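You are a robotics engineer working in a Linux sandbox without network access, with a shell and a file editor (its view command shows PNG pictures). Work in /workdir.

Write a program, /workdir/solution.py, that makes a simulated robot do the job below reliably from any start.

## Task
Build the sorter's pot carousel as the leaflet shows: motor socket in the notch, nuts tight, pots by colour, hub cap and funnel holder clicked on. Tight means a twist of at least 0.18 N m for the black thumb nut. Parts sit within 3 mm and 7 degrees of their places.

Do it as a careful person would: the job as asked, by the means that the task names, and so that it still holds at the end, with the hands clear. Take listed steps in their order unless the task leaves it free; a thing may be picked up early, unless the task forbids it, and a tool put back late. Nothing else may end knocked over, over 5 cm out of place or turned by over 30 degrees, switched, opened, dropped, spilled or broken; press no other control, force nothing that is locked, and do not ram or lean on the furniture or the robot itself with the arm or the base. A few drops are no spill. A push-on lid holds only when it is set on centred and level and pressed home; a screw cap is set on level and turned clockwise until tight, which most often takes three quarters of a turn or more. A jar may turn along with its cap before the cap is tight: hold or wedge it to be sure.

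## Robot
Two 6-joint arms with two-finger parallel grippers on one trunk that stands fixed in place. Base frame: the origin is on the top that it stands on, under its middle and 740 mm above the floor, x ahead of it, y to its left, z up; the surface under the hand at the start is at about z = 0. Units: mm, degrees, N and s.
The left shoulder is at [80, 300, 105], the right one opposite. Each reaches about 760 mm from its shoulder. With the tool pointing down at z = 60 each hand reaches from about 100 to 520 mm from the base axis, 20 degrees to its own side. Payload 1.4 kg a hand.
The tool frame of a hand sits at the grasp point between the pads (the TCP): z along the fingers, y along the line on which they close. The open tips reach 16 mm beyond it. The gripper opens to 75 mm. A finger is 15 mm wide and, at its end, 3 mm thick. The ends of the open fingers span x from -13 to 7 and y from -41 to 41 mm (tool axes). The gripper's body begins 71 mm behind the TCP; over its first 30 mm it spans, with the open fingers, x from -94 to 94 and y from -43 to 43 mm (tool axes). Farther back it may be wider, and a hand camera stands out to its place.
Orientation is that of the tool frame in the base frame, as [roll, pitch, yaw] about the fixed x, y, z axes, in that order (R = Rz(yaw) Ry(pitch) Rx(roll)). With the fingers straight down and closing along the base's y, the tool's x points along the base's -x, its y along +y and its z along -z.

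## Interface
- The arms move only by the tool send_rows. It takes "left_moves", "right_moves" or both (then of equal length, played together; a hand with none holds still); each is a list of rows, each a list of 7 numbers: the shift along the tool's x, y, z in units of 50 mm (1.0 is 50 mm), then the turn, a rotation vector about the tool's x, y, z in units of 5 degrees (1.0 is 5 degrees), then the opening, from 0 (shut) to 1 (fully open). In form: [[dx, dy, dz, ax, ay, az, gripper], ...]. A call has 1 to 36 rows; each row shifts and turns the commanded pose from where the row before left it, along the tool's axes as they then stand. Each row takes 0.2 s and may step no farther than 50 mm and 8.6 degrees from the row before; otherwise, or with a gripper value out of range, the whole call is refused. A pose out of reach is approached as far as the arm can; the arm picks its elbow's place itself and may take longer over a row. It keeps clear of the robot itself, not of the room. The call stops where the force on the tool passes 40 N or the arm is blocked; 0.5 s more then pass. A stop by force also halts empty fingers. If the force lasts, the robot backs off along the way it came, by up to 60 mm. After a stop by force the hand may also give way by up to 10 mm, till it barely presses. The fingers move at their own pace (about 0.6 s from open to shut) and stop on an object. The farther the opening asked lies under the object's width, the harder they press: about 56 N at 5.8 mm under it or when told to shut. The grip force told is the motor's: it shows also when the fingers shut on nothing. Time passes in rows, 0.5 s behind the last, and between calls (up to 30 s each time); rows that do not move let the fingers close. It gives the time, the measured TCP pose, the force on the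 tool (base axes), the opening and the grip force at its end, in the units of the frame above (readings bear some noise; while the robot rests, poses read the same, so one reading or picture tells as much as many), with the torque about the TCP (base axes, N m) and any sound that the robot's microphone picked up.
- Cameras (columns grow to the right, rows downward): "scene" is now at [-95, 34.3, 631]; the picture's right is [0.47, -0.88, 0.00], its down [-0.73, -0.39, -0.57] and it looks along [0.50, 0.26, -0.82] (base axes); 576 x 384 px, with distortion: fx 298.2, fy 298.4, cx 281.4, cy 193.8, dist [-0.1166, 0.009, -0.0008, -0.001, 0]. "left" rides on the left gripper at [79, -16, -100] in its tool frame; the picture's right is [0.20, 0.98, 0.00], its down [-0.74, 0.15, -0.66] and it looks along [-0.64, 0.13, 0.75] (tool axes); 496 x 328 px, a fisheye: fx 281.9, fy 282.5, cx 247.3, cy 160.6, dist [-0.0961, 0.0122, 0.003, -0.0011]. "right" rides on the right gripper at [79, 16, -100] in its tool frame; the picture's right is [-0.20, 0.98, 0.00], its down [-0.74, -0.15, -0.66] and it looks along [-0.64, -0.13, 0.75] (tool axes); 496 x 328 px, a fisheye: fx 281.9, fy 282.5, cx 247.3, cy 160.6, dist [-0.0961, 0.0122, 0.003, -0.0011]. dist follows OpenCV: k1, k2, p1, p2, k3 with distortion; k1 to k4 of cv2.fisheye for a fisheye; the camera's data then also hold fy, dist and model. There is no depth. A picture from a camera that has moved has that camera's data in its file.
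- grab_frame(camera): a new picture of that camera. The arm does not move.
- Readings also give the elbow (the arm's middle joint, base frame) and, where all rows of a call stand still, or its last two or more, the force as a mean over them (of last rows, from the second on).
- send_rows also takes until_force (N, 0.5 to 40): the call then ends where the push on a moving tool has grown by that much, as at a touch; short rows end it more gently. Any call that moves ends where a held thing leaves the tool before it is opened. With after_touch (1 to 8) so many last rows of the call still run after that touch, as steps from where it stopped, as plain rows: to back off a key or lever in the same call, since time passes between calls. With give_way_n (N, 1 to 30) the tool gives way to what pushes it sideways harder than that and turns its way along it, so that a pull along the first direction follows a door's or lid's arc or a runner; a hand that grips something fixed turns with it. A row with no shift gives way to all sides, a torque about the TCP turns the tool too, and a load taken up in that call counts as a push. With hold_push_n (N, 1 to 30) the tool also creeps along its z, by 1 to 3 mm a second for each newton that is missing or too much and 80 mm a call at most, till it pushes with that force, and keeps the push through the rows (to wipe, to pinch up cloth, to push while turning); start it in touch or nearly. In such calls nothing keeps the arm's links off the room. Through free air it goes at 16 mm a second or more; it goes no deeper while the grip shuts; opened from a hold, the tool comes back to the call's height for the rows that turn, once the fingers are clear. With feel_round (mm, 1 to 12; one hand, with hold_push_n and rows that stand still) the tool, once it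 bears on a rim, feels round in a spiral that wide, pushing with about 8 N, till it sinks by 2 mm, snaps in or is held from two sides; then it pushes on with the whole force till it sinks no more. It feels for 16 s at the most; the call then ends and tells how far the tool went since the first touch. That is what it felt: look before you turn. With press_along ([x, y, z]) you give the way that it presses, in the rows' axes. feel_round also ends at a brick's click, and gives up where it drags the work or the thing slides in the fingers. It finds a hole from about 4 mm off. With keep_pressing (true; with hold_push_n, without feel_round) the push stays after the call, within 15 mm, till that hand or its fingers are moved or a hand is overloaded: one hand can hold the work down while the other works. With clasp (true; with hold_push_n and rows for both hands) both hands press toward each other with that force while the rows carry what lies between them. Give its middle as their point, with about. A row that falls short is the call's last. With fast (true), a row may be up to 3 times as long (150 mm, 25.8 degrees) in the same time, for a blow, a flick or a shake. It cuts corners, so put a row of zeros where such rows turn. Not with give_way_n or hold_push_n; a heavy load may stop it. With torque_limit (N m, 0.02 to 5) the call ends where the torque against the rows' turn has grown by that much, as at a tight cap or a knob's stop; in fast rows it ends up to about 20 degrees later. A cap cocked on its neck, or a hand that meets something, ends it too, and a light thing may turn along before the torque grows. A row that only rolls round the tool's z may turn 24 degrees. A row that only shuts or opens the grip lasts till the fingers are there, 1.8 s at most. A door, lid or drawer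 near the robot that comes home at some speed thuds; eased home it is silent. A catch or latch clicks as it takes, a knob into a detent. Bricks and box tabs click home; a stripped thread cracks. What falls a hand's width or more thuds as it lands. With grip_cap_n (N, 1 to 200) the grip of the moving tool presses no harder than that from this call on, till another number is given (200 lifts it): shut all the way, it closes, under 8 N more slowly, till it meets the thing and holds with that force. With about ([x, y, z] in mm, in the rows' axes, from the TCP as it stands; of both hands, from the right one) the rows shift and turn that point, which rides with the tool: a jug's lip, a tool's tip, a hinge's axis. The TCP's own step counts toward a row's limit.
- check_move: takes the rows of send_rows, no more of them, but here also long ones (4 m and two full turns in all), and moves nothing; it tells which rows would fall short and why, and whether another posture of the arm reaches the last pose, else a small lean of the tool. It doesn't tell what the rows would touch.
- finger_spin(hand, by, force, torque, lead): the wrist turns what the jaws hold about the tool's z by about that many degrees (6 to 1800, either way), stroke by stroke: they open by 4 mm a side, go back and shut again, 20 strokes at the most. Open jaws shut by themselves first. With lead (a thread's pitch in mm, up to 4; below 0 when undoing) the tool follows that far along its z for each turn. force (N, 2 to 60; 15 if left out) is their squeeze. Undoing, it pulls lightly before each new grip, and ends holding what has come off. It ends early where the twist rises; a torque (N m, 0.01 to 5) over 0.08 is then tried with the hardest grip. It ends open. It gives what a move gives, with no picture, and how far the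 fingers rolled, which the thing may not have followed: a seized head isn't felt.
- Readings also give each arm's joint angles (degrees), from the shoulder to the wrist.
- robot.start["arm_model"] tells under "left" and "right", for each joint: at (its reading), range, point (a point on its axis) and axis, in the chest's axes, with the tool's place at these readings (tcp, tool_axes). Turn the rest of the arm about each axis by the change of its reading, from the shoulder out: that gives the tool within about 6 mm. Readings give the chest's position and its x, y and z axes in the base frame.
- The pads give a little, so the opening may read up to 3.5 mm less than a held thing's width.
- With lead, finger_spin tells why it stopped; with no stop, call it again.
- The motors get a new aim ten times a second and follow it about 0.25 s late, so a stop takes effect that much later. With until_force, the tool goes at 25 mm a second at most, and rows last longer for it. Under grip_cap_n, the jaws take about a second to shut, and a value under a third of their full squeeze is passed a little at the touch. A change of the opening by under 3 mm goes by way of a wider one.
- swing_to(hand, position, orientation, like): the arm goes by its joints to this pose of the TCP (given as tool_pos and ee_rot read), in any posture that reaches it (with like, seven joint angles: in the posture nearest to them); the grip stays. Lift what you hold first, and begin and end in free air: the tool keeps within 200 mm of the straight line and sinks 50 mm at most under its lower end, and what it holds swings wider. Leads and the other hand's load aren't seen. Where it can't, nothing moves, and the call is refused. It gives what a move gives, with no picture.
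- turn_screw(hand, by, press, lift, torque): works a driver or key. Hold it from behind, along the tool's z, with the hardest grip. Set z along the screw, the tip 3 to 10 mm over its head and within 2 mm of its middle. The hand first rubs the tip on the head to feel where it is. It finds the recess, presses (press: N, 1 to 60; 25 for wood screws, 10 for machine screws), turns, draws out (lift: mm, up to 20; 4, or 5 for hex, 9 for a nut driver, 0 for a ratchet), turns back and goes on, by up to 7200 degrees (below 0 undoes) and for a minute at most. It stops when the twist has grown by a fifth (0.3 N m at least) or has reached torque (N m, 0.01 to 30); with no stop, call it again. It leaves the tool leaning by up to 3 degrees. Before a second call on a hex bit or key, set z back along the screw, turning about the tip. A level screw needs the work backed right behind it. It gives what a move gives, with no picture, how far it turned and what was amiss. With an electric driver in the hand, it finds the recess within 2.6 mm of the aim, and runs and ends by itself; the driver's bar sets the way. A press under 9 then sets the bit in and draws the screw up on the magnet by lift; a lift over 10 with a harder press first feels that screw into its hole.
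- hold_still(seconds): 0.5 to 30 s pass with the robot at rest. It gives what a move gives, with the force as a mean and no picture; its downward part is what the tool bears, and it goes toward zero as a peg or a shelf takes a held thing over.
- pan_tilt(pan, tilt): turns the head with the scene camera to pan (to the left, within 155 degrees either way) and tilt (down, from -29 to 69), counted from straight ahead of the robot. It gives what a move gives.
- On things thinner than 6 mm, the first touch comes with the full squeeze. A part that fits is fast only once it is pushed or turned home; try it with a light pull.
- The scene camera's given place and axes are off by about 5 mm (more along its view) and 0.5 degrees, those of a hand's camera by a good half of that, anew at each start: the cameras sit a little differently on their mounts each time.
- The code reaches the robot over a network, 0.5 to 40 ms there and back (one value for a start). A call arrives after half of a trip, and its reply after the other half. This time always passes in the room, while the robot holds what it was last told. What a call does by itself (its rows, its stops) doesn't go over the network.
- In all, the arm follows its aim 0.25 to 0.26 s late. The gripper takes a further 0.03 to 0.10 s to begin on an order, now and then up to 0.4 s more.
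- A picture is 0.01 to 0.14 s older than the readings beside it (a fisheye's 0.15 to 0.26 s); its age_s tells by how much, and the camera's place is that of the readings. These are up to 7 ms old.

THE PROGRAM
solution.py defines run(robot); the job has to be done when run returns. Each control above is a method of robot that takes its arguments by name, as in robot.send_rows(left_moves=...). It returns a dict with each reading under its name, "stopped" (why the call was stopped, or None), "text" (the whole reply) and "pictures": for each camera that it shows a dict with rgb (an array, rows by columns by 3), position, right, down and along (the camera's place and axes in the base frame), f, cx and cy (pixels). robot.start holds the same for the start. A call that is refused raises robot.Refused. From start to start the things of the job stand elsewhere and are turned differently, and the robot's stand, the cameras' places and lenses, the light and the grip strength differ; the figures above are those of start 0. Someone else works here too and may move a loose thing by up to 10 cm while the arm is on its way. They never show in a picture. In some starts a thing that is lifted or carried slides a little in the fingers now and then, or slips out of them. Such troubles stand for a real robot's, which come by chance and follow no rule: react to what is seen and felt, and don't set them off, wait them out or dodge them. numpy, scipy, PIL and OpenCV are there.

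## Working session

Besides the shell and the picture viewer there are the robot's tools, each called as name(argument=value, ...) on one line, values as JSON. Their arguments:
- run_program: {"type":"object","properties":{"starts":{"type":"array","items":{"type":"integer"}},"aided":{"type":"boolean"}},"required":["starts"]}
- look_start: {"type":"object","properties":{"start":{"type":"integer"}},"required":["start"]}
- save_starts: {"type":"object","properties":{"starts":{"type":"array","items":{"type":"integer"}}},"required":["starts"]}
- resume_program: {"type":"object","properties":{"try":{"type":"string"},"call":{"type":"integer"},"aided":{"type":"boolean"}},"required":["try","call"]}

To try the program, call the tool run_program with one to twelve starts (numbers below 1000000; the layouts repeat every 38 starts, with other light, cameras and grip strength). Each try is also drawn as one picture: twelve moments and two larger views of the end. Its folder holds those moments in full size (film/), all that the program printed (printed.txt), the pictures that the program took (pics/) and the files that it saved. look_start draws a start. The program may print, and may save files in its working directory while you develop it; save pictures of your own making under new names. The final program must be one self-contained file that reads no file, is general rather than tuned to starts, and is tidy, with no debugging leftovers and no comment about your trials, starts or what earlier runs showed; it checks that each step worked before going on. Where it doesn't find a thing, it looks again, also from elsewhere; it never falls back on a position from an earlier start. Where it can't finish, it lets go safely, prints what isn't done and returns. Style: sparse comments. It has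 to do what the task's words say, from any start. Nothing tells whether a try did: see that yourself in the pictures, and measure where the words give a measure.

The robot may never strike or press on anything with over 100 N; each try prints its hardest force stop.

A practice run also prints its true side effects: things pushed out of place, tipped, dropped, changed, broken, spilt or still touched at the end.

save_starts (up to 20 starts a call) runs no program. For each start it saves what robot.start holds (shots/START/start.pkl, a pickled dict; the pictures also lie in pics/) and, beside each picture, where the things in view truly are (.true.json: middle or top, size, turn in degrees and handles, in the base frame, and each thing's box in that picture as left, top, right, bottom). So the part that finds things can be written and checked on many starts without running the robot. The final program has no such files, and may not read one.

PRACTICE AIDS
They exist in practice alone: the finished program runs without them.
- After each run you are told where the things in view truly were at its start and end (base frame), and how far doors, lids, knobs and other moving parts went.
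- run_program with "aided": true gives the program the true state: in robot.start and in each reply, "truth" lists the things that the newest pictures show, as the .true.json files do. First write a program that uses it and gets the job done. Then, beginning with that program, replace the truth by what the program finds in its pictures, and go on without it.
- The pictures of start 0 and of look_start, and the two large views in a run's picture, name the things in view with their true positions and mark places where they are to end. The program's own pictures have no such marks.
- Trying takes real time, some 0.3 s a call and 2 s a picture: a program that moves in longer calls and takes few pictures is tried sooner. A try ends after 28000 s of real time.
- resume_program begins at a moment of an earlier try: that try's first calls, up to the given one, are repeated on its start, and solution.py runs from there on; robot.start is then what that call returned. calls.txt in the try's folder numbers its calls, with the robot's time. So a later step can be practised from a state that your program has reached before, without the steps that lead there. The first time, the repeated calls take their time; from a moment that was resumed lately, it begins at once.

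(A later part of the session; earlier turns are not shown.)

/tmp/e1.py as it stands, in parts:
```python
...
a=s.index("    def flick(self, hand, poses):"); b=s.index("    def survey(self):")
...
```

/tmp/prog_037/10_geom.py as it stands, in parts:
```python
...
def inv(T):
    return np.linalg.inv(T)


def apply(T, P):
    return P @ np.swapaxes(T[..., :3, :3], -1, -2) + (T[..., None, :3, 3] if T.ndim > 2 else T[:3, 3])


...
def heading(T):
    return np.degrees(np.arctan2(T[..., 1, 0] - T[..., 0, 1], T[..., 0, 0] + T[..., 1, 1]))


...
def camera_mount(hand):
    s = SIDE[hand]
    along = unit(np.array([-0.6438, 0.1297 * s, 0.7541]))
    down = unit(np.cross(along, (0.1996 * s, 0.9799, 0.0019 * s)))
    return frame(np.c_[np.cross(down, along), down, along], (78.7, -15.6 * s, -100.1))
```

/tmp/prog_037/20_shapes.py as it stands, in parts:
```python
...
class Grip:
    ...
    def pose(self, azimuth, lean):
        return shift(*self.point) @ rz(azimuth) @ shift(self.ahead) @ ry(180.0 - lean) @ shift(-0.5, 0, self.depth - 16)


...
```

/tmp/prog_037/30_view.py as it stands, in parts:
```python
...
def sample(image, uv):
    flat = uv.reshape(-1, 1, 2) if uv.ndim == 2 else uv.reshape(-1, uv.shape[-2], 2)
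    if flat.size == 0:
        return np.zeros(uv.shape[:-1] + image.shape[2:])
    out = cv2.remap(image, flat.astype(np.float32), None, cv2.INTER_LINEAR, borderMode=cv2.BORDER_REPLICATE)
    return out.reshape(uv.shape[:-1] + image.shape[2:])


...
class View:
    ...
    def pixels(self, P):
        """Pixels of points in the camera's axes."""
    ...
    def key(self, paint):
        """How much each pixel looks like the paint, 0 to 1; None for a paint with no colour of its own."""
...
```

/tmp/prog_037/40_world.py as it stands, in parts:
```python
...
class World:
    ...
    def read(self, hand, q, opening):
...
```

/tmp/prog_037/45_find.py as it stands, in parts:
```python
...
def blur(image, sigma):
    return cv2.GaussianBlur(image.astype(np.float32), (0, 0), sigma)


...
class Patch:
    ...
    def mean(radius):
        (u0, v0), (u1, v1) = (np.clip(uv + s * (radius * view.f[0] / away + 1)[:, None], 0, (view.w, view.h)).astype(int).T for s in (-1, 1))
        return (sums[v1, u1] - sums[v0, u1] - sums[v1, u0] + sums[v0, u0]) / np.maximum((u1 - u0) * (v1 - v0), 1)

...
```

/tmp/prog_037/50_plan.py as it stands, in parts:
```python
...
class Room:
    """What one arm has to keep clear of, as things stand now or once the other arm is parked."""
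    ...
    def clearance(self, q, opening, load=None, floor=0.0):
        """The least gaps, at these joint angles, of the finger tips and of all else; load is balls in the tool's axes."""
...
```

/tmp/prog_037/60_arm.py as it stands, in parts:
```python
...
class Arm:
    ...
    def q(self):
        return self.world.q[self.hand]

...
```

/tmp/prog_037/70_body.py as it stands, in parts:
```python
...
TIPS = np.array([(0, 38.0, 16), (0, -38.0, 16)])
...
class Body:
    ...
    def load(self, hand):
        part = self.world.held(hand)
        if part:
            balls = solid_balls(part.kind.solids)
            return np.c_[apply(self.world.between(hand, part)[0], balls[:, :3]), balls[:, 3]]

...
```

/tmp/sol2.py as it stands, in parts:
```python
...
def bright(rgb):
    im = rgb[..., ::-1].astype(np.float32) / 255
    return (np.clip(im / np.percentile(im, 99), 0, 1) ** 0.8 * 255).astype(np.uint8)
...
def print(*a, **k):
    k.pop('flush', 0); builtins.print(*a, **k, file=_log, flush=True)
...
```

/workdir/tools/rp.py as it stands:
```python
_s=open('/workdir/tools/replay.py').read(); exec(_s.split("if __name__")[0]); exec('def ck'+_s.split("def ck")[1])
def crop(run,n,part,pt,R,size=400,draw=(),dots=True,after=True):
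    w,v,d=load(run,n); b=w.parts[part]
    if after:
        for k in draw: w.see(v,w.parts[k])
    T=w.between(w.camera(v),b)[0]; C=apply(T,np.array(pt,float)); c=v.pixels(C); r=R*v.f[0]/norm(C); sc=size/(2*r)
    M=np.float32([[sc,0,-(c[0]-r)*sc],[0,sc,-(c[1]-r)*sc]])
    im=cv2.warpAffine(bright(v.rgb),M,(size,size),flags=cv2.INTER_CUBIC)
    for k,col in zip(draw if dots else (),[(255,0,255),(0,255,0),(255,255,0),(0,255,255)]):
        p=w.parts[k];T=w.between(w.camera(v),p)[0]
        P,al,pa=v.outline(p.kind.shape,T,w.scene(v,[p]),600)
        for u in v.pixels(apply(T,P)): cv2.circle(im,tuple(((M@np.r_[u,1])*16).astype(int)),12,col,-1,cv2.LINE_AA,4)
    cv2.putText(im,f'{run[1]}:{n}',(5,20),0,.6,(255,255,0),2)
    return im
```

View /workdir/view/b.png

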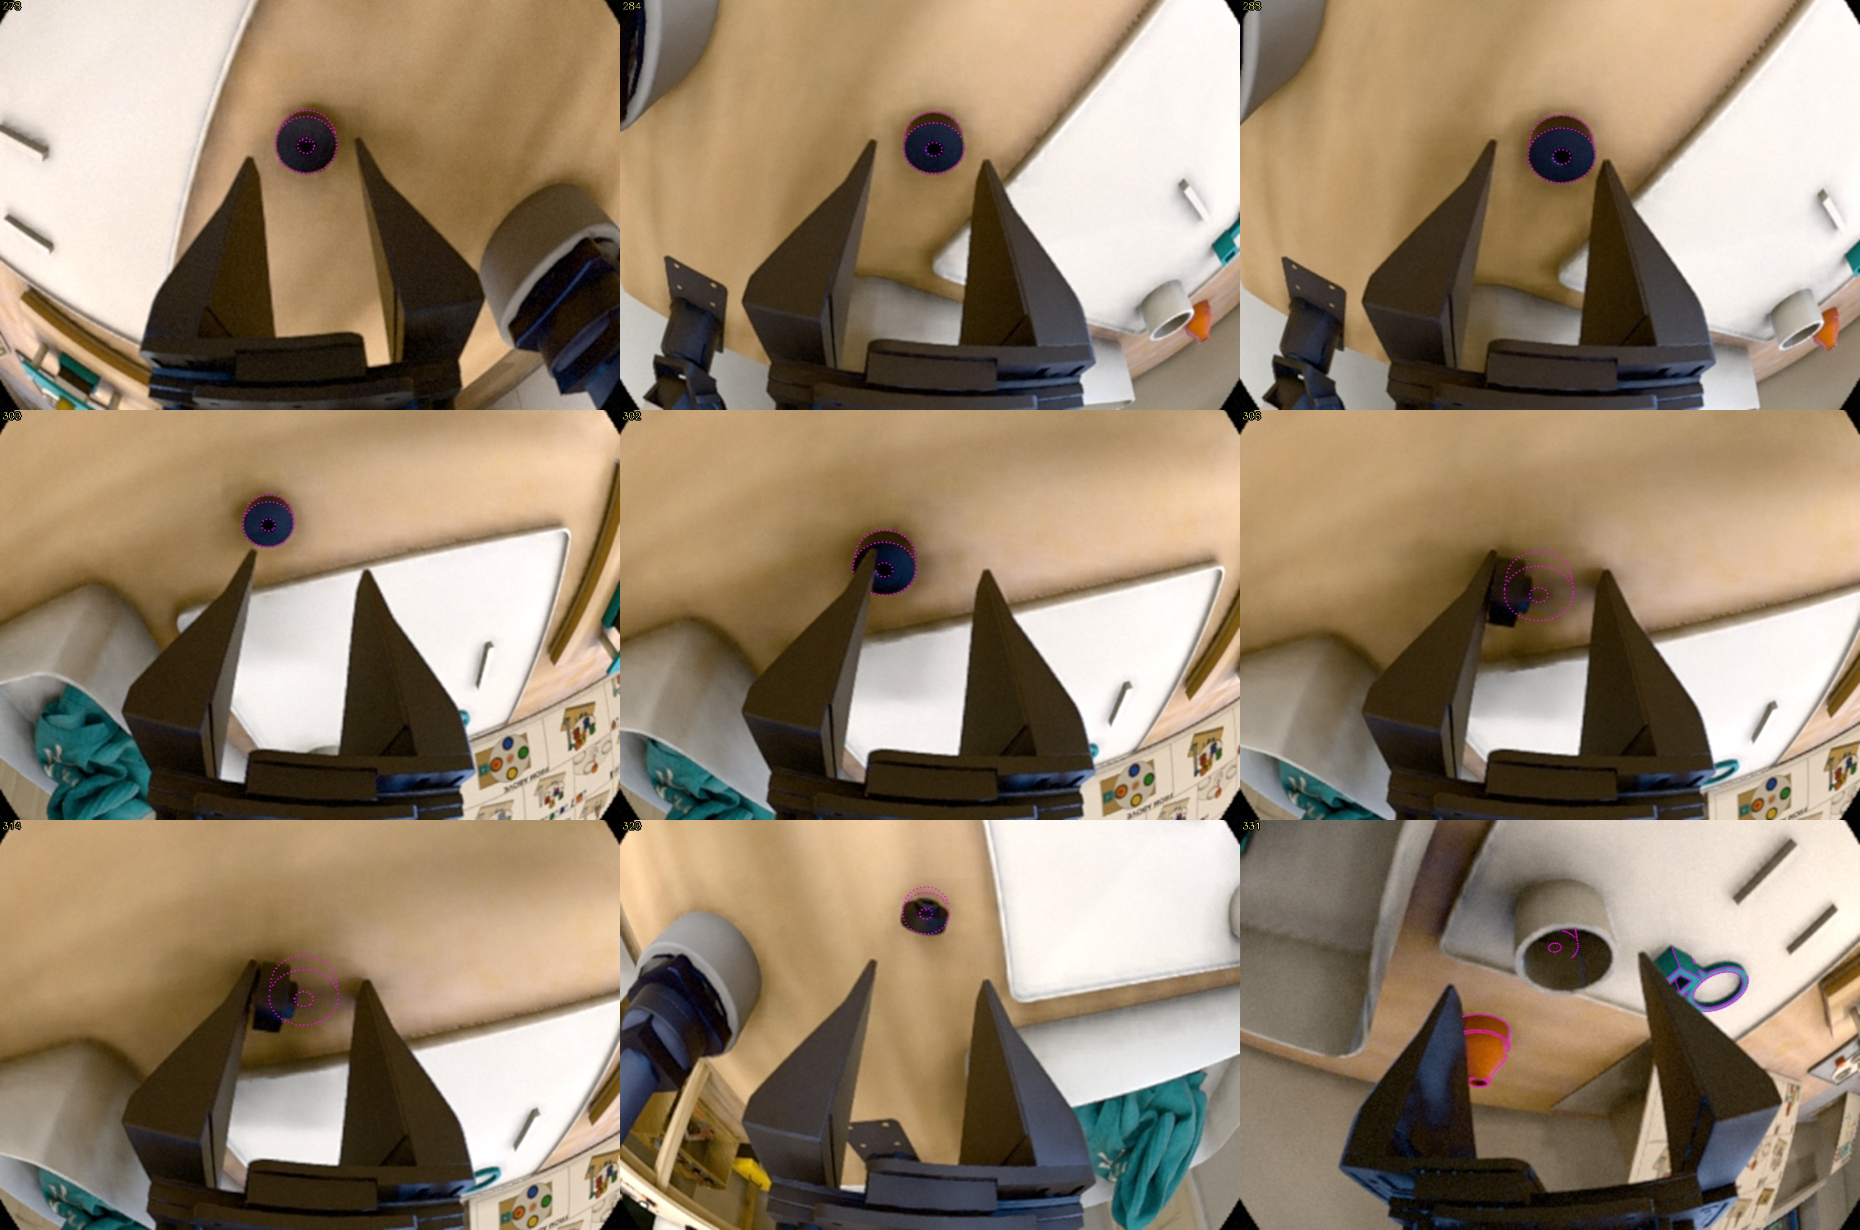

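```bash
cd /workdir; export OMP_NUM_THREADS=1 OPENBLAS_NUM_THREADS=1; cat > /tmp/h2.py <<'E'
exec(open('/workdir/tools/rp.py').read())
import glob,pickle
for n in (282,284,288,292,296,300,302,306):
    w,v,d=load((37,182),n)
    st=pickle.load(open(f'/workdir/runs/037_start182/v{n}.pkl','rb'))['state']
    r=Room(w,'left',[w.parts['second nut']]); q=w.q['left']
    print(n,q.round(1),'bias',st['arms']['left'][1].round(1),'tcp',w.pose('left')[:3,3].round(),'z',w.pose('left')[:3,2].round(2),'x',w.pose('left')[:3,0].round(2),'clear',np.round(r.clearance(q,40),1).ravel())
B=[]
for f in glob.glob('/workdir/runs/037_start1[67]*/ck*.pkl'):
    st=pickle.load(open(f,'rb')); B+= [st['arms'][h][1] for h in st['arms']]
B=np.array(B); print(B.mean(0).round(2),B.std(0).round(2),np.abs(B).max(0).round(2))
E
python3 /tmp/h2.py; cat prog/50_plan.py | sed -n 1,175p
```

```text
282 [71.7 19.  87.5 69.5 87.4  4.7] bias [ 0.4 -0.2  0.1 -0.1  0.1  0.4] tcp [167.  -5.  97.] z [ 0.01 -0.01 -1.  ] x [-0.35  0.94 -0.01] clear [73.2 67.5]
284 [71.6 21.4 97.3 58.  87.3  4.1] bias [ 0.1 -0.2 -0.2 -0.1  0.1  0.3] tcp [168.  -4.  41.] z [ 0.  0. -1.] x [-0.34  0.94  0.  ] clear [24.3 24.2]
288 [71.2 21.9 99.8 53.4 86.4  3.7] bias [-0.   2.   1.  -0.5  1.2  0.4] tcp [169.  -8.  27.] z [-0.   -0.03 -1.  ] x [-0.34  0.94 -0.02] clear [10.2 14.9]
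292 [71.1 21.9 99.9 53.3 86.3  3.6] bias [-0.3  2.   1.8 -0.   2.   0.7] tcp [168.  -9.  27.] z [-0.01 -0.03 -1.  ] x [-0.34  0.94 -0.03] clear [10.2 15.1]
296 [ 71.1  21.9 100.1  53.2  86.1   3.5] bias [-0.5  2.   1.9  0.8  2.   0.9] tcp [168.  -8.  27.] z [-0.01 -0.03 -1.  ] x [-0.34  0.94 -0.03] clear [10.  15.6]
300 [65.  19.3 93.3 69.4 88.9 43.5] bias [-0.5  2.   1.9  0.8  2.   0.9] tcp [175.  12.  75.] z [-0.01  0.1  -1.  ] x [-0.91  0.4   0.05] clear [53.4 43.6]
302 [ 65.1  19.7 102.2  58.4  88.9  44.1] bias [0.  1.2 1.1 0.  1.2 0.3] tcp [174.  12.  33.] z [ 0.    0.07 -1.  ] x [-0.92  0.4   0.02] clear [15.3 24.7]
306 [ 66.   20.5 104.4  52.7  87.2  43.6] bias [ 0.1  0.5  0.4 -1.3  1.3  0.2] tcp [169.   1.  18.] z [-0.01  0.02 -1.  ] x [-0.91  0.42  0.01] clear [ 1.6 14.5]
[-0.06 -0.11 -0.05 -0.02 -0.02 -0.02] [0.18 0.2  0.38 0.26 0.09 0.2 ] [0.74 0.91 1.28 0.88 0.36 0.69]


# ---------------------------------------------------------------- clearance and paths

def finger_balls():
    rows = np.array([(-72, 3, -85, 3, 27), (-38, 7, -54.5, 2.7, 18), (-11, 7, -30, 1, 7), (4, 7, -16, 0, 4.3), (16, 7, -7, 0, 3)])
    balls = []
    for z in (14.5, 10, 4, -3, -11, -20, -30, -42, -55, -67):
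        front, back, inner, outer = (np.interp(z, rows[:, 0], rows[:, k]) for k in range(1, 5))
        r = (outer - inner) / 2
        balls += [(x, inner + r, z, r) for x in np.linspace(back + r, front - r, 3 if z > 12 else 4 if z > 0 else 5)]
    return np.array(balls + [(-80, 13, -62, 11)])


def solid_balls(solids):
    balls = []
    for *centre, hx, hy, hz, corner in solids:
        r = min(hx, hy, hz, 8)
        axes = [np.linspace(r - h, h - r, 1 + int(np.ceil(2 * (h - r) / 13))) for h in (hx, hy, hz)]
        P = np.stack(np.meshgrid(*axes), -1).reshape(-1, 3)
        if corner:
            P[:, :2] *= np.minimum(1, (hx - r) / (norm(P[:, :2], axis=1, keepdims=True) + 1e-9))
        balls.append(np.c_[P + centre, np.full(len(P), r)])
    return np.vstack(balls)


FINGER_BALLS = finger_balls()
LINK_BALLS = {4: [(0, 0, 0, 46), (-35, 0, 0, 42), (30, 0, 0, 38)], 3: [(0, 0, 0, 48)],
              2: [(0, 0, 0, 52), (-45, 0, 45, 48), (-60, 0, 110, 38), (-60, 0, 175, 38)],
              1: [(0, 0, z, 42) for z in (70, 130, 195)]}
UPPER_ARM = [0, 0, 132, 32, 40, 150, 20]
TYPICAL = np.array([0, 20, 95, 55, 90, 0.0])
PARKED = np.array([-40, -25, 85, 80, 90, 0.0])


def fixed_solids(hand, berth):
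    """The mast, the arms' feet and the wall; the robot gives its own parts a wide berth."""
    y = 300 * SIDE[hand]
    return [drum(54 + berth, 0, 800, -20, 0), drum(68 + berth, 0, 50, -20, 0), box(700, 800, -2000, 2000, 0, 900),
            drum(47 + berth / 2, 0, 150, 60, y), box(22, 98, y - 102, y + 102, 0, 8 + berth / 2),
            drum(62 + berth, 0, 150, 60, -y), box(12 - berth, 108 + berth, -y - 112 - berth, -y + 112 + berth, 0, 18 + berth)]


def hand_balls(hand, opening):
    s, finger = SIDE[hand], FINGER_BALLS + (0, opening / 2, 0, 0)
    body = [(x, y, -83, 14) for x in (-80, -56, -32, -9) for y in (-31, 0, 31)]
    body += [(-44, 0, -122, 40), (-80, 0, -105, 20), (80, -16 * s, -108, 20), (45, -12 * s, -118, 9), (15, -8 * s, -122, 9)]
    return np.vstack([finger, finger * (1, -1, 1, 1), body])


def arm_balls(frames):
    balls = [(apply(frames[k], np.array(b, float)[:, :3]), np.array(b)[:, 3]) for k, b in LINK_BALLS.items()]
    return np.concatenate([b[0] for b in balls], -2), np.concatenate([b[1] for b in balls])


def box_distance(Q, solids):
    """Signed distance of points, given from the solids' middles in their axes."""
    corner = solids[..., 6]
    x, y, z = (np.abs(Q[..., k]) - solids[..., 3 + k] for k in range(3))
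    x, y = x + corner, y + corner
    flat = np.sqrt(np.maximum(x, 0) ** 2 + np.maximum(y, 0) ** 2) + np.minimum(np.maximum(x, y), 0) - corner
    return np.sqrt(np.maximum(flat, 0) ** 2 + np.maximum(z, 0) ** 2) + np.minimum(np.maximum(flat, z), 0)


class Room:
    """What one arm has to keep clear of, as things stand now or once the other arm is parked."""

    def __init__(self, world, hand, without=(), parked=False):
        self.world, self.hand, self.root = world, hand, world.root(hand)
        self.offset = world.true_joints(hand, TYPICAL) - TYPICAL
        things = [(np.eye(4), np.array(fixed_solids(hand, world.berth), float))]
        self.fixed = len(things[0][1])
        things += [(world.pose(p), p.kind.solids) for p in world.known() if p not in without and p.parent != hand]
        self.solids = np.vstack([s for _, s in things]).astype(np.float32)
        self.back = np.array([inv(T @ shift(*s[:3])) for T, solids in things for s in solids], np.float32)
        other = OTHER[hand]
        frames = world.root(other) @ np.array(chain(other, PARKED if parked and other in world.hands else world.true_joints(other)))
        P, r = arm_balls(frames)
        grip = np.array([(-10, 0, -10, 45), (-35, 0, -70, 75), (70, 0, -108, 38)], float)
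        self.other = np.vstack([np.c_[P, r], np.c_[apply(frames[6], grip[:, :3]), grip[:, 3]]])

    def joints(self, T):
        return ik(self.hand, inv(self.root) @ T) - self.offset

    def tool(self, q):
        return self.root @ fk(self.hand, q + self.offset)

    def distance(self, P, among=slice(None), within=60):
        """Distance of points P[group, point] to the nearest solid, where that lies within so many mm."""
        P, back, solids = P.astype(np.float32), self.back[among], self.solids[among]
        middle = P.mean(1)
        near = box_distance(np.einsum('mij,nj->nmi', back[:, :3, :3], middle) + back[:, :3, 3], solids)
        i, m = np.nonzero(near < norm(P - middle[:, None], axis=2).max(1)[:, None] + within)
        out = np.full(P.shape[:2], 200, np.float32)
        if len(i):
            d = box_distance(apply(back[m], P[i]), solids[m, None])
            starts = np.flatnonzero(np.diff(i, prepend=-1))
            out[i[starts]] = np.minimum.reduceat(d, starts)
        return out

    def clearance(self, q, opening, load=None, floor=0.0):
        """The least gaps, at these joint angles, of the finger tips and of all else; load is balls in the tool's axes."""
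        frames = [self.root @ T for T in chain(self.hand, np.atleast_2d(q) + self.offset)]
        balls = hand_balls(self.hand, opening)
        tips = balls[:, 2] > 0
        if load is not None:
            balls, tips = np.vstack([balls, load]), np.r_[tips, np.ones(len(load), bool)]
        P = apply(frames[6], balls[:, :3])
        own = box_distance(apply(inv(frames[1]), P) - UPPER_ARM[:3], np.array(UPPER_ARM)) - 8
        gap = np.minimum(np.minimum(self.distance(P), P[..., 2] - floor), own) - balls[:, 3]
        A, r = arm_balls(frames)
        arm = np.minimum(self.distance(A, slice(self.fixed, None), 80), A[..., 2]) - r
        arm[:, :-3] = np.minimum(arm[:, :-3], self.distance(A[:, :-3], slice(self.fixed), 80) - r[:-3])
        A, r = np.concatenate([A, P[:, ::3]], 1), np.r_[r, balls[::3, 3] + 10]
        other = (norm(A[:, :, None] - self.other[:, :3], axis=3) - self.other[:, 3]).min(2) - r - 15 - self.world.berth
        return gap[:, tips].min(1), np.min([gap[:, ~tips].min(1), arm.min(1), other.min(1)], 0)

    def path(self, start, goal, opening, load, margin):
        """Joint waypoints that keep a margin, which shrinks near the two ends to what these have."""
        ends = np.array([start, goal])
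        tips, gaps = self.tool(ends)[:, :3, 3], np.min(self.clearance(ends, opening, load), 0) - 1.5
        rng = np.random.default_rng(0)

        def free(a, b):
            q = a + (b - a) * np.linspace(0, 1, 2 + int(np.abs((b - a) * (1, 1, 1, 0.6, 0.5, 0.4)).max() / 1.5))[:, None]
            if outreach(q).min() < min(70, outreach(ends).min() - 3) or q[:, 2].min() < min(36, ends[:, 2].min()) - 1:
                return False
            for part in (q[2::5], q):
                if len(part):
                    away = norm(self.tool(part)[:, None, :3, 3] - tips, axis=2)
                    need = np.minimum((gaps + margin / 100 * np.maximum(away - 330 / margin, 0)).min(1), margin)
                    floor = np.clip(0.4 * away.min(1, keepdims=True) - 20, 0, 2 * margin)
                    if np.any(np.min(self.clearance(part, opening, load, floor), 0) < need):
                        return False
            return True

        def lifted(q):
            if rng.random() < 0.5:
                back = shift(0, 0, rng.uniform(20, 110)) @ self.tool(q) @ shift(0, 0, -rng.uniform(0, 50))
                if slack(self.joints(back)) > 2:
                    return self.joints(back)
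            step = rng.uniform((-8, -35, -30, -25, -12, -20), (8, 3, 15, 25, 12, 20)) * rng.uniform(0.2, 1.5)
            return np.clip(q + step, LOW + 3, HIGH - 3)

        if gaps[1] < -4:
            return None
        if free(start, goal):
            return [goal]
        trees = [[[start]], [[goal]]]
        for k in range(500):
            mine, theirs = trees[k % 2], trees[1 - k % 2]
            branch = mine[rng.integers(len(mine)) if k > 40 and k % 5 else 0]
            q = lifted(branch[-1])
            if k > 60 and k % 3 == 0:
                q = q + (theirs[0][0] - q) * rng.uniform(0, 1, 6) * (1, 0, 0, 0, 1, 1)
            if free(branch[-1], q):
                mine.append(branch + [q])
                for twig in sorted(theirs, key=lambda t: norm(t[-1] - q))[:3]:
                    if free(q, twig[-1]):
                        way = (mine[-1] + twig[::-1])[::-1 if k % 2 else 1]
                        for i in range(len(way) - 2, 0, -1):
                            if free(way[i - 1], way[i + 1]):
                                del way[i]
                        return way[1:]
        return None


def strain(q, least=2.5):
    """A cost for postures near a joint's limit, a stretched elbow or a wrist over the shoulder."""
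    ease = np.minimum(q - LOW, HIGH - q)
    cost = (np.maximum(9 - ease, 0) ** 2).sum(-1) / 20 + np.maximum(48 - q[..., 2], 0) ** 2 / 90
    cost = cost + (np.maximum(np.abs(q[..., 4] - 90) - 20, 0) / 25) ** 2 + (q[..., 5] / 200) ** 2 + (q[..., 0] / 200) ** 2
    cost = cost + (np.maximum(100 - outreach(q), 0) / 30) ** 2
    return np.where((slack(q) > least) & (np.abs(q[..., 4] - 90) < 72) & (outreach(q) > 50) & (q[..., 2] > 28 + least), cost, np.inf)
```

```bash
cd /workdir; grep -vE "^  look|settle miss" runs/037_start177/log.txt | sed -n '/CK.*second nut/,$p' | cut -c1-150 | head -50; grep -E "TROUBLE|TEXT|CK" runs/037_start177/log.txt | cut -c1-150 | head -30
```

```text
CK 397 second nut  t=909 cpu=107 real=7040
[397] leg second nut left False
  find second nut left False
[401] TROUBLE the second nut is not where it was
  find second nut left False
  find second nut scene [195.  29.   9.] yaw 1 tilt 10
[410] leg second nut left False
  find second nut left [193.  29.   9.] yaw 0 tilt 16
[414] leg second nut left False
  find second nut left [198.  30.   9.] yaw 0 tilt 16
[418] leg second nut left False
  find second nut left [196.  29.   8.] yaw 5 tilt 29
  find second nut left [197.  29.   7.] yaw 0 tilt 3
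[422] leg second nut left False
[429] round 0.77
[430] gripped 24.1 25.5
[440] gate 6.5 [0. 1.] [-0.16  0.83  1.7 ] [0. 0.]
[445] gate 6.5 [-2.44 -1.45] [-1.84 -1.29  2.16] [-2.44 -0.45]
[449] gate 6.5 [-0.43 -0.35] [-0.07 -0.42  1.27] [-2.23 -0.35]
[452] gate 6.5 [-4.22 -0.4 ] [-3.31 -0.73  1.9 ] [-2.42 -0.4 ]
[457] gate 6.5 [-0.23  1.63] [-0.13  0.72  1.27] [-2.24 -0.38]
[462] gate 6.5 [-4.4  -2.45] [-3.26 -2.88  1.85] [-2.39 -0.44]
[467] gate 6.5 [-4.24  1.7 ] [-3.95  0.71  1.76] [-2.23 -0.3 ]
[472] gate 6.5 [-0.19 -2.44] [ 0.72 -1.93  1.8 ] [-2.2  -0.44]
[476] gate 6.5 [ 0.48 -0.33] [-0.36 -0.24  0.26] [-2.36 -0.33]
[481] gate 6.5 [-5.19 -0.33] [-5.62 -0.28  1.62] [-2.36 -0.33]
[486] gate 6.5 [-2.16  2.45] [-1.8   2.21  1.55] [-2.16 -0.39]
[491] gate 6.5 [-2.27 -3.31] [-0.9  -3.28  1.65] [-2.27 -0.47]
[491] TROUBLE the second nut does not go on its stud
[501] leg second nut left False
[507] round 1.13
[508] gripped 24.7 25.5
[519] gate 6.5 [0. 1.] [ 0.23  0.58 -1.33] [0. 0.]
[524] gate 6.5 [ 0. -1.] [-0.72 -1.13  2.15] [0. 0.]
[529] gate 6.5 [-0.12  1.4 ] [-0.05  0.48 -1.97] [-1.92  1.4 ]
[534] gate 6.5 [-3.72  1.4 ] [-4.34  1.61  1.88] [-1.92  1.4 ]
[539] gate 6.5 [0.12 3.37] [0.95 2.15 1.84] [-1.88  1.36]
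[543] gate 6.5 [-4.08 -0.64] [-3.86 -1.13  1.91] [-2.08  1.37]
[547] gate 6.5 [-3.93  3.46] [-3.74  3.33  1.7 ] [-1.92  1.45]
[552] gate 6.5 [ 0.06 -0.66] [-0.13 -2.74  1.78] [-1.94  1.34]
[557] gate 6.5 [0.77 1.51] [1.32 1.01 1.67] [-2.06  1.51]
[562] gate 6.5 [-4.97  1.41] [-4.67  0.88  1.62] [-2.13  1.41]
[567] gate 6.5 [-1.93  4.26] [-0.93  2.32  1.42] [-1.93  1.42]
[572] gate 6.5 [-2.08 -1.5 ] [-3.11 -2.65  1.77] [-2.08  1.34]
[572] TROUBLE the second nut does not go on its stud
[584] leg second nut left False
[592] round 1.57
[594] round 0.69
[595] gripped 24.7 25.5
[607] gate 6.5 [0. 1.] [-0.36  0.33  0.14] [0. 0.]
CK 44 motor  t=82 cpu=45 real=1068
[46] TROUBLE the motor is not where it was
[57] TROUBLE the motor is not where it was
[148] TROUBLE the motor does not go in
[218] TROUBLE the motor does not go in
CK 255 plate  t=561 cpu=91 real=4651
CK 291 first nut  t=635 cpu=93 real=5183
   TEXT 388 send_rows stopped in row 7 (left hand): the torque grew by the amount asked; the commanded pose is now the measured one
   TEXT 393 send_rows stopped in row 3 (left hand): the torque grew by the amount asked; the commanded pose is now the measured one
CK 397 second nut  t=909 cpu=107 real=7040
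[401] TROUBLE the second nut is not where it was
[491] TROUBLE the second nut does not go on its stud
[572] TROUBLE the second nut does not go on its stud
[659] TROUBLE the second nut does not go on its stud
[736] TROUBLE the second nut does not go on its stud
[817] TROUBLE the second nut does not go on its stud
```

```bash
cd /workdir; export OMP_NUM_THREADS=1 OPENBLAS_NUM_THREADS=1; tail -2 runs/037_start177/log.txt | cut -c1-400; cat > /tmp/h3.py <<'E'
exec(open('/workdir/tools/rp.py').read())
import pickle,glob
w,v,d=load((37,182),288)
b=w.parts['basket']; print(w.pose(b)[:3,3].round(),heading(w.pose(b)),b.kind.solids)
for f in sorted(glob.glob('/workdir/runs/037_start182/v*.pkl'),key=lambda f:int(f.split('/v')[-1][:-4])):
    t=pickle.load(open(f,'rb'))['truth']
    for o in t or []:
        if 'basket' in str(o.get('name')):
            n=int(f.split('/v')[-1][:-4])
            if n<8 or 60<n<80 or n>255: print(n,{k:o[k] for k in o if k!='box'})
ims=[cv2.resize(cv2.imread(f'/workdir/runs/037_start177/o{n:03d}.jpg'),(620,410)) for n in (422,429,440,445,481,519) if glob.glob(f'/workdir/runs/037_start177/o{n:03d}.jpg')]
ims=(ims*2)[:6]
cv2.imwrite('/workdir/view/b.png',np.vstack([np.hstack(ims[k:k+3]) for k in (0,3)]))
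E
python3 /tmp/h3.py | cut -c1-220 | head -30
```

```text
Not done: second nut, turntable, cap, blue pot, green pot, yellow pot, red pot, holder, funnel.
FINAL moto [1,0,0] t0 y0; plat [1,-1,0] t0 y0; turn [-127,-289,-84] t0 y-8; red  [153,-291,-92] t0; yell [-43,-209,-88] t0; gree [78,-361,-88] t0; blue [176,-93,-92] t0; funn [-138,407,-138] t0; firs [0,-1,0] t0; seco [-79,134,-68] t180; cap [-147,-123,-106] t0; hold [-170,290,-168] t0 y82
[ 343. -236.   -0.] 0.14310827039716828 [[  0.    0.   40.  170.  130.   40.   20. ]
 [  0.    0.  102.5 140.  100.   22.5  40. ]]
1 {'name': 'shirt basket', 'centre': [340.0, -232.0, 40.0], 'size': [340.0, 260.0, 80.0], 'yaw': 180.0, 'tilt': 0, 'foot_top_z': [0.0, 80.0]}
3 {'name': 'shirt basket', 'centre': [340.0, -232.0, 40.0], 'size': [340.0, 260.0, 80.0], 'yaw': 180.0, 'tilt': 0, 'foot_top_z': [0.0, 80.0]}
6 {'name': 'shirt basket', 'centre': [340.0, -232.0, 40.0], 'size': [340.0, 260.0, 80.0], 'yaw': 180.0, 'tilt': 0, 'foot_top_z': [0.0, 80.0]}
62 {'name': 'shirt basket', 'centre': [340.0, -232.0, 40.0], 'size': [340.0, 260.0, 80.0], 'yaw': 180.0, 'tilt': 0, 'foot_top_z': [0.0, 80.0]}
64 {'name': 'shirt basket', 'centre': [340.0, -232.0, 40.0], 'size': [340.0, 260.0, 80.0], 'yaw': 180.0, 'tilt': 0, 'foot_top_z': [0.0, 80.0]}
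66 {'name': 'shirt basket', 'centre': [340.0, -232.0, 40.0], 'size': [340.0, 260.0, 80.0], 'yaw': 180.0, 'tilt': 0, 'foot_top_z': [0.0, 80.0]}
68 {'name': 'shirt basket', 'centre': [340.0, -232.0, 40.0], 'size': [340.0, 260.0, 80.0], 'yaw': 180.0, 'tilt': 0, 'foot_top_z': [0.0, 80.0]}
72 {'name': 'shirt basket', 'centre': [340.0, -232.0, 40.0], 'size': [340.0, 260.0, 80.0], 'yaw': 180.0, 'tilt': 0, 'foot_top_z': [0.0, 80.0]}
74 {'name': 'shirt basket', 'centre': [340.0, -232.0, 40.0], 'size': [340.0, 260.0, 80.0], 'yaw': 180.0, 'tilt': 0, 'foot_top_z': [0.0, 80.0]}
76 {'name': 'shirt basket', 'centre': [340.0, -232.0, 40.0], 'size': [340.0, 260.0, 80.0], 'yaw': 180.0, 'tilt': 0, 'foot_top_z': [0.0, 80.0]}
79 {'name': 'shirt basket', 'centre': [340.0, -232.0, 40.0], 'size': [340.0, 260.0, 80.0], 'yaw': 180.0, 'tilt': 0, 'foot_top_z': [0.0, 80.0]}
263 {'name': 'shirt basket', 'centre': [340.0, -232.0, 40.0], 'size': [340.0, 260.0, 80.0], 'yaw': 180.0, 'tilt': 0, 'foot_top_z': [0.0, 80.0]}
265 {'name': 'shirt basket', 'centre': [340.0, -232.0, 40.0], 'size': [340.0, 260.0, 80.0], 'yaw': 180.0, 'tilt': 0, 'foot_top_z': [0.0, 80.0]}
268 {'name': 'shirt basket', 'centre': [340.0, -232.0, 40.0], 'size': [340.0, 260.0, 80.0], 'yaw': 180.0, 'tilt': 0, 'foot_top_z': [0.0, 80.0]}
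271 {'name': 'shirt basket', 'centre': [340.0, -232.0, 40.0], 'size': [340.0, 260.0, 80.0], 'yaw': 180.0, 'tilt': 0, 'foot_top_z': [0.0, 80.0]}
273 {'name': 'shirt basket', 'centre': [340.0, -232.0, 40.0], 'size': [340.0, 260.0, 80.0], 'yaw': 180.0, 'tilt': 0, 'foot_top_z': [0.0, 80.0]}
278 {'name': 'shirt basket', 'centre': [340.0, -232.0, 40.0], 'size': [340.0, 260.0, 80.0], 'yaw': 180.0, 'tilt': 0, 'foot_top_z': [0.0, 80.0]}
282 {'name': 'shirt basket', 'centre': [340.0, -232.0, 40.0], 'size': [340.0, 260.0, 80.0], 'yaw': 180.0, 'tilt': 0, 'foot_top_z': [0.0, 80.0]}
284 {'name': 'shirt basket', 'centre': [340.0, -232.0, 40.0], 'size': [340.0, 260.0, 80.0], 'yaw': 180.0, 'tilt': 0, 'foot_top_z': [0.0, 80.0]}
288 {'name': 'shirt basket', 'centre': [340.0, -232.0, 40.0], 'size': [340.0, 260.0, 80.0], 'yaw': -180.0, 'tilt': 0, 'foot_top_z': [0.0, 80.0]}
292 {'name': 'shirt basket', 'centre': [340.0, -233.0, 40.0], 'size': [340.0, 260.0, 80.0], 'yaw': -180.0, 'tilt': 0, 'foot_top_z': [0.0, 80.0]}
296 {'name': 'shirt basket', 'centre': [341.0, -233.0, 40.0], 'size': [340.0, 260.0, 80.0], 'yaw': -180.0, 'tilt': 0, 'foot_top_z': [0.0, 80.0]}
300 {'name': 'shirt basket', 'centre': [341.0, -233.0, 40.0], 'size': [340.0, 260.0, 80.0], 'yaw': -180.0, 'tilt': 0, 'foot_top_z': [0.0, 80.0]}
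302 {'name': 'shirt basket', 'centre': [341.0, -233.0, 40.0], 'size': [340.0, 260.0, 80.0], 'yaw': -180.0, 'tilt': 0, 'foot_top_z': [0.0, 80.0]}
306 {'name': 'shirt basket', 'centre': [341.0, -233.0, 40.0], 'size': [340.0, 260.0, 80.0], 'yaw': -180.0, 'tilt': 0, 'foot_top_z': [0.0, 80.0]}
310 {'name': 'shirt basket', 'centre': [341.0, -233.0, 40.0], 'size': [340.0, 260.0, 80.0], 'yaw': -180.0, 'tilt': 0, 'foot_top_z': [0.0, 80.0]}
314 {'name': 'shirt basket', 'centre': [341.0, -233.0, 40.0], 'size': [340.0, 260.0, 80.0], 'yaw': -180.0, 'tilt': 0, 'foot_top_z': [0.0, 80.0]}
320 {'name': 'shirt basket', 'centre': [341.0, -233.0, 40.0], 'size': [340.0, 260.0, 80.0], 'yaw': -180.0, 'tilt': 0, 'foot_top_z': [0.0, 80.0]}
```

```bash
cd /workdir; export OMP_NUM_THREADS=1 OPENBLAS_NUM_THREADS=1; cat > /tmp/h4.py <<'E'
exec(open('/workdir/tools/rp.py').read())
import glob,re
ims=[]
for run in ((33,116),(33,137),(33,144),(33,150),(37,177),(37,154),(37,182),(37,188)):
    log=open(f'/workdir/runs/{run[0]:03d}_start{run[1]}/log.txt').read()
    ns=[int(n) for n in re.findall(r'\[(\d+)\] hooked',log)]
    out=[]
    for n in [3]+ns:
        try: w,v,d=load(run,n)
        except Exception as e: continue
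        tips=v.pixels(apply(inv(camera_mount(v.camera)),TIPS))
        k=v.key('teal')
        share=sample(cv2.blur(k,(37,37)),tips)[0]
        m=(cv2.blur(k,(5,5))<0.4).astype(np.uint8)
        dist=sample(cv2.distanceTransform(m,cv2.DIST_L2,5),tips)[0]
        out.append(f'{share:.2f}/{dist:.0f}')
        if n==ns[-1]:
            im=bright(v.rgb).copy(); cv2.circle(im,tuple(tips[0].astype(int)),3,(255,0,255),1)
            c=tips[0].astype(int); a=im[max(c[1]-110,0):max(c[1]-110,0)+160,c[0]-110:c[0]+110]; b=np.dstack([k*255]*3).astype(np.uint8)[max(c[1]-110,0):max(c[1]-110,0)+160,c[0]-110:c[0]+110]
            ims.append(np.vstack([a,b]))
    print(run,' '.join(out[:4]),'...',' '.join(out[4:][-12:]))
cv2.imwrite('/workdir/view/a.png',np.hstack(ims))
E
python3 /tmp/h4.py; grep -n "basket" prog/*.py | cut -c1-220
```

```text
(33, 116) 0.82/0 0.75/0 0.65/0 0.40/0 ... 0.01/84
(33, 137) 0.64/0 0.64/0 0.70/0 0.74/0 ... 0.65/0 0.80/0 0.77/0 0.70/0 0.59/0 0.19/9 0.04/19
(33, 144) 0.54/0 0.47/0 0.58/0 0.24/2 ... 0.00/52
(33, 150) 0.91/0 0.87/0 0.02/83 ... 
(37, 177) 0.69/0 0.82/0 0.62/0 0.53/2 ... 0.29/5 0.19/8 0.19/8 0.17/10 0.14/10 0.17/10 0.12/10 0.08/12
(37, 154) 0.79/0 0.61/0 0.60/0 0.22/9 ... 0.24/4 0.17/7 0.20/4 0.21/5 0.23/3 0.16/9 0.21/5 0.16/8 0.22/5 0.22/5 0.19/6 0.24/3
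(37, 182) 0.69/0 0.60/0 0.78/0 0.38/4 ... 0.13/9 0.15/8 0.12/9 0.13/7 0.15/8 0.12/8 0.12/9 0.14/8 0.11/9 0.13/8 0.15/8 0.00/77
(37, 188) 0.75/0 0.62/0 0.39/3 0.00/68 ... 
prog/20_shapes.py:237:    'basket': Kind([skin([rounded(170 * k, 130 * k, 25 * k, z) for k, z in ((0, 0), (0.93, 0), (1, 80), (0, 80))], 'plain')],
prog/45_find.py:8:        'basket': ([shift(0, 0, 80)], rounded(170, 130, 25, 0, 4), shift(0, 0, -80), range(-9, 10, 3)),
prog/70_body.py:9:LARGE = ['plate', 'white tray', 'grey tray', 'basket', 'leaflet']
prog/70_body.py:156:        """A hand that starts in the basket may have the shirt hooked on a finger: flicks it off where it lies."""
prog/70_body.py:179:        survey(world, views, ['basket', 'leaflet', 'base'])
```

View /workdir/view/a.png

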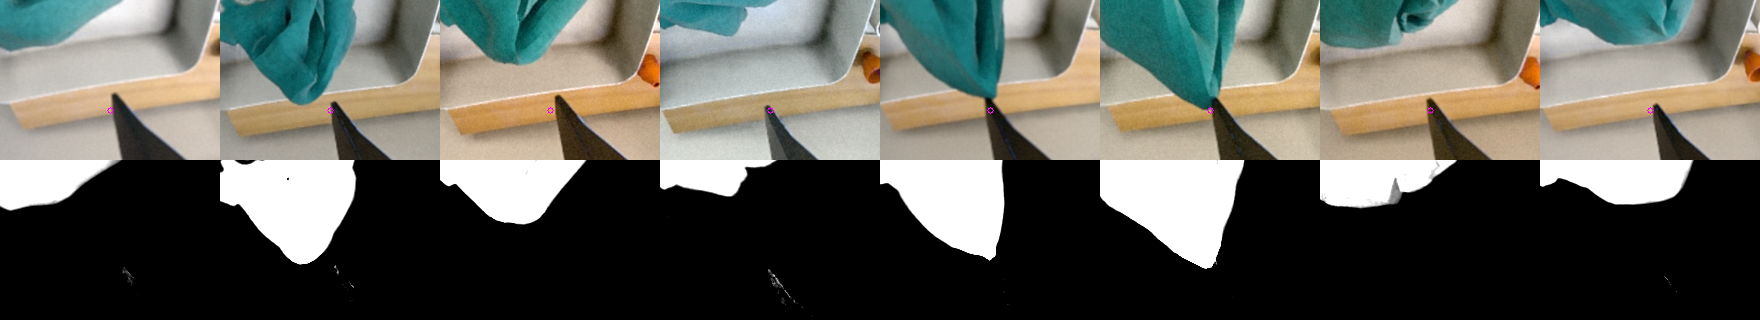

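```bash
cd /workdir; sed -n 225,240p prog/20_shapes.py; grep -E "hooked|TEXT" runs/033_start137/log.txt | head -14; tail -3 runs/033_start137/log.txt | cut -c1-300; ls dev; cat dev/s7.py | head -60
```

```text
                [box(-140, 140, -145, 145, 0, 4), *walls, *solids], turns=turns, rough=True)


COLOURS = {'blue': 270, 'green': 180, 'yellow': 90, 'red': 0}
KINDS = {
    'base': base_kind(), 'motor': motor_kind(), 'plate': plate_kind(), 'turntable': turntable_kind(),
    'holder': holder_kind(), 'funnel': funnel_kind(), 'first nut': nut_kind(), 'second nut': nut_kind(),
    'cap': cap_kind(),
    **{f'{colour} pot': pot_kind(colour) for colour in COLOURS},
    'grey tray': tray_kind(2),
    'white tray': tray_kind(1, [tube(21, 24, 4, 40, 'plain', 88, -88)],
                            [drum(25, 4, 40, 88, -88), box(-38, 22, -4, 4, 4, 12), box(-38, 22, 66, 74, 4, 12)]),
    'basket': Kind([skin([rounded(170 * k, 130 * k, 25 * k, z) for k, z in ((0, 0), (0.93, 0), (1, 80), (0, 80))], 'plain')],
                   [box(-170, 170, -130, 130, 0, 80, 20), box(-140, 140, -100, 100, 80, 125, 40)], turns=2, rough=True),
    'leaflet': Kind([block(0, 2, -210, 210, 0, 297, 'plain')], [box(0, 40, -210, 210, 0, 297)], rough=True),
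}
[6] hooked [0.64 0.  ] 1
[8] hooked [0.7 0. ] 14
[10] hooked [0.74 0.  ] 22
[12] hooked [0.65 0.  ] 24
[14] hooked [0.8 0. ] 22
[16] hooked [0.77 0.  ] 18
[18] hooked [0.7 0. ] 14
[20] hooked [0.59 0.  ] 26
[22] hooked [0.19 0.  ] 16
[24] hooked [0.04 0.  ] 24
   TEXT 231 send_rows stopped in row 7 (left hand): the torque grew by the amount asked; the commanded pose is now the measured one
   TEXT 236 send_rows stopped in row 4 (left hand): the torque grew by the amount asked; the commanded pose is now the measured one
   TEXT 313 send_rows stopped in row 18 (left hand): the torque grew by the amount asked; the commanded pose is now the measured one
   TEXT 318 send_rows stopped in row 4 (left hand): the torque grew by the amount asked; the commanded pose is now the measured one
CK 561 end  t=1244 cpu=112 real=2844
The carousel is built.
FINAL moto [0,0,0] t0 y0; plat [1,0,0] t0 y0; turn [0,0,0] t0 y1; red  [-1,1,0] t0; yell [-2,1,0] t0; gree [-1,0,0] t0; blue [0,1,0] t0; funn [0,0,-2] t2; firs [-1,-1,0] t0; cap [0,0,0] t0; hold [-1,0,-2] t2 y-1
d1.py
e1.py
e2.py
e3.py
e4.py
fr.py
full.py
hooks.py
keep.py
p1.py
p2.py
p3.py
s1.py
s2.py
s3.py
s4.py
s5.py
s6.py
s7.py
s8.py
s9.py
util.py
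class Shirt:
    def __init__(s, robot):
        s.R = robot; s.T = fk('right', np.delete(robot.start['right_joint angles'], 2)); s.t0 = time.time(); s.g = 1.0; s.r = robot.start; s.k = 0
        s.home = s.pose(400, -258, 165, 20)
        f = robot.start['pictures']['scene']['f']
        s.id = next((n for n in (0, 1, 2, 5, 6, 23, 25, 30, 34, 36) if abs(pickle.load(open(f'/workdir/shots/{n}/start.pkl', 'rb'))['pictures']['scene']['f'] - f) < 1e-6), None)
        if s.id is None:
            y = [t for t in robot.start['truth'] if t['name'] == 'carousel base'][0]['centre']
            s.id = 38 + min((0, 1, 2, 5, 6, 23, 25, 30, 34, 36), key=lambda n: norm(apply(all_truth(n)['base'], np.array([25., 0, 93.5])) - y))
    def pose(s, x, y, z, lean=0, roll=0, yaw=0): return shift(x, y, z) @ rx(roll) @ ry(180 - lean) @ rz(yaw) @ shift(0, -37.5, -16)
    def rows(s, rows, **o):
        for k in range(0, len(rows), 36):
            r = s.r = s.R.send_rows(right_moves=rows[k:k + 36], **o)
            if r['stopped'] or 'short' in r['text']: print('  STOP', str(r['stopped'])[:60], 'short' in r['text']); s.T = fk('right', np.delete(r['right_joint angles'], 2)); return False
        return True
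    def plan(s, steps, fast=False, pace=1):
        rows = []
        for T in steps:
            if np.isscalar(T): s.g = T; rows.append([0] * 6 + [float(T)]); continue
            if isinstance(T, tuple): T, s.g = T
            if slack(ik('right', T)) < 1: print('  unreachable', ik('right', T).round()); continue
            d = untwist(inv(s.T) @ T); n = 1 + int(max(norm(d[:3]) / (140 if fast else 30), norm(d[3:]) / (24 if fast else 8.2)) / pace)
            P = [s.T @ twist(d * k / n) for k in range(n + 1)]
            rows += [[*(untwist(inv(A) @ B) / (50, 50, 50, 5, 5, 5)).tolist(), float(s.g)] for A, B in zip(P, P[1:])]; s.T = T
        return rows
    def go(s, *steps, fast=False, pace=1, **o): return s.rows(s.plan(steps, fast, pace), **({'fast': True} if fast else {}), **o)
    def chk(s, tag):
        r = s.R.grab_frame(camera='right'); sh = [t for t in r.get('truth', []) if 'shirt' in t['name'] and 'top_z' in t]
        top = sh[0]['top_z'] if sh else None; tip = apply(fk('right', np.delete(s.r['right_joint angles'], 2)), np.array([0, 37.5, 16.]))
        v = View('right', r['pictures']['right'], None); uv = v.pixels(apply(inv(camera_mount('right')), np.array([0, 38.5, 16.]))).astype(int)
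        teal = v.key('teal')[uv[1] - 12:uv[1] + 13, uv[0] - 12:uv[0] + 13].mean(); s.k += 1
        i = cv2.resize(bright(v.rgb)[uv[1] - 45:uv[1] + 45, uv[0] - 45:uv[0] + 45], None, fx=2.2, fy=2.2, interpolation=cv2.INTER_CUBIC); cv2.putText(i, f'{s.id}:{tag}', (2, 12), 0, .45, (0, 255, 255)); cv2.imwrite(f'c{s.k:02d}.png', i)
        print(f'{tag} d={None if top is None else round(top - tip[2])} teal {teal:.2f} c={np.round(sh[0]["centre"]).astype(int).tolist() if sh else None} t={s.r["time"]:.0f}/{time.time() - s.t0:.0f}')
        if teal < 0.08 and (top is None or top < tip[2] - 10): print('FREE'); raise Trouble
        if s.r['time'] > s.limit: print('STUCK'); raise Trouble
def run(robot):
    s = Shirt(robot); s.limit = 62; P, H = s.pose, s.home; n = s.id; print('family', n); rng = np.random.default_rng(n)
    try:
        if n == 2: s.go(P(400, -258, 235, 25), 1, fast=True); s.chk('yank'); s.go(H)
        for k in range(40):
            if n == 0: s.go(H, *[0, .16] * 10, 1); s.chk('nib')
            if n == 1: s.go(P(400, -258, 165, 20, 45), 0, 1, P(400, -258, 165, 20, -45), fast=True); s.chk('lucky')
            if n == 2: s.go((P(400, -258, 165, 20, 0, 70), 0), (P(400, -258, 165, 20, 0, -70), 1), (P(400, -258, 165, 20, 0, 70), 0), (H, 1), 1, fast=True); s.chk('yaw')
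            if n == 5: s.go(P(380, -258, 55, 6, 0, (0, 60, -60, 90, -90)[k % 5]), 0, .5, 0, 1, H, 1, fast=True, pace=.5); s.chk('low')
            if n == 6: s.go(P(400, -258, 165, 25, 60), *[0, .4] * 4, 1, fast=True); s.chk('r60'); k % 2 and (s.go(P(400, -258, 165, 20, -45), 1, fast=True), s.chk('back'))
            if n == 23: s.go(P(400, -258, 165, 25, -55), *[0, .4] * 4, 1, fast=True); s.chk('r-55')
            if n == 25: s.go(P(410, -258, 165, 72), *[0, .4] * 4, 1, fast=True); s.chk('lean')
            if n == 30:
                d = np.array([(30, 0), (0, 30), (-30, 0), (0, -30)][k % 4])
                s.go(P(375, -258, 30, 6), fast=True, pace=.4); s.go(P(375, -258, -35, 6), P(375 + d[0], -258 + d[1], -35, 6), P(375 - d[0], -258 - d[1], -35, 6), pace=.7); s.go(H, 1, fast=True, pace=.5); s.chk('drag')
            if n == 34: s.go(H, 0, P(400, -258, 200, 25, 0, 100 * (-1) ** k), 1, H, 1, fast=True); s.chk('wind')
            if n == 36: s.go(H, *[0, 1] * 4, fast=True); s.chk('wide')
            if n == 38: s.go(P(400, -290, 110, 10), *[0, .5] * 3, 1, H, 1, fast=True, pace=.5); s.chk('slack')
            if n == 39: s.go(P(390, -270, 270, 35), *[0, .5] * 3, 1, fast=True, pace=.5); s.chk('hang')
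    except Trouble: pass
    except Exception: import traceback; print(traceback.format_exc()[-600:])
```

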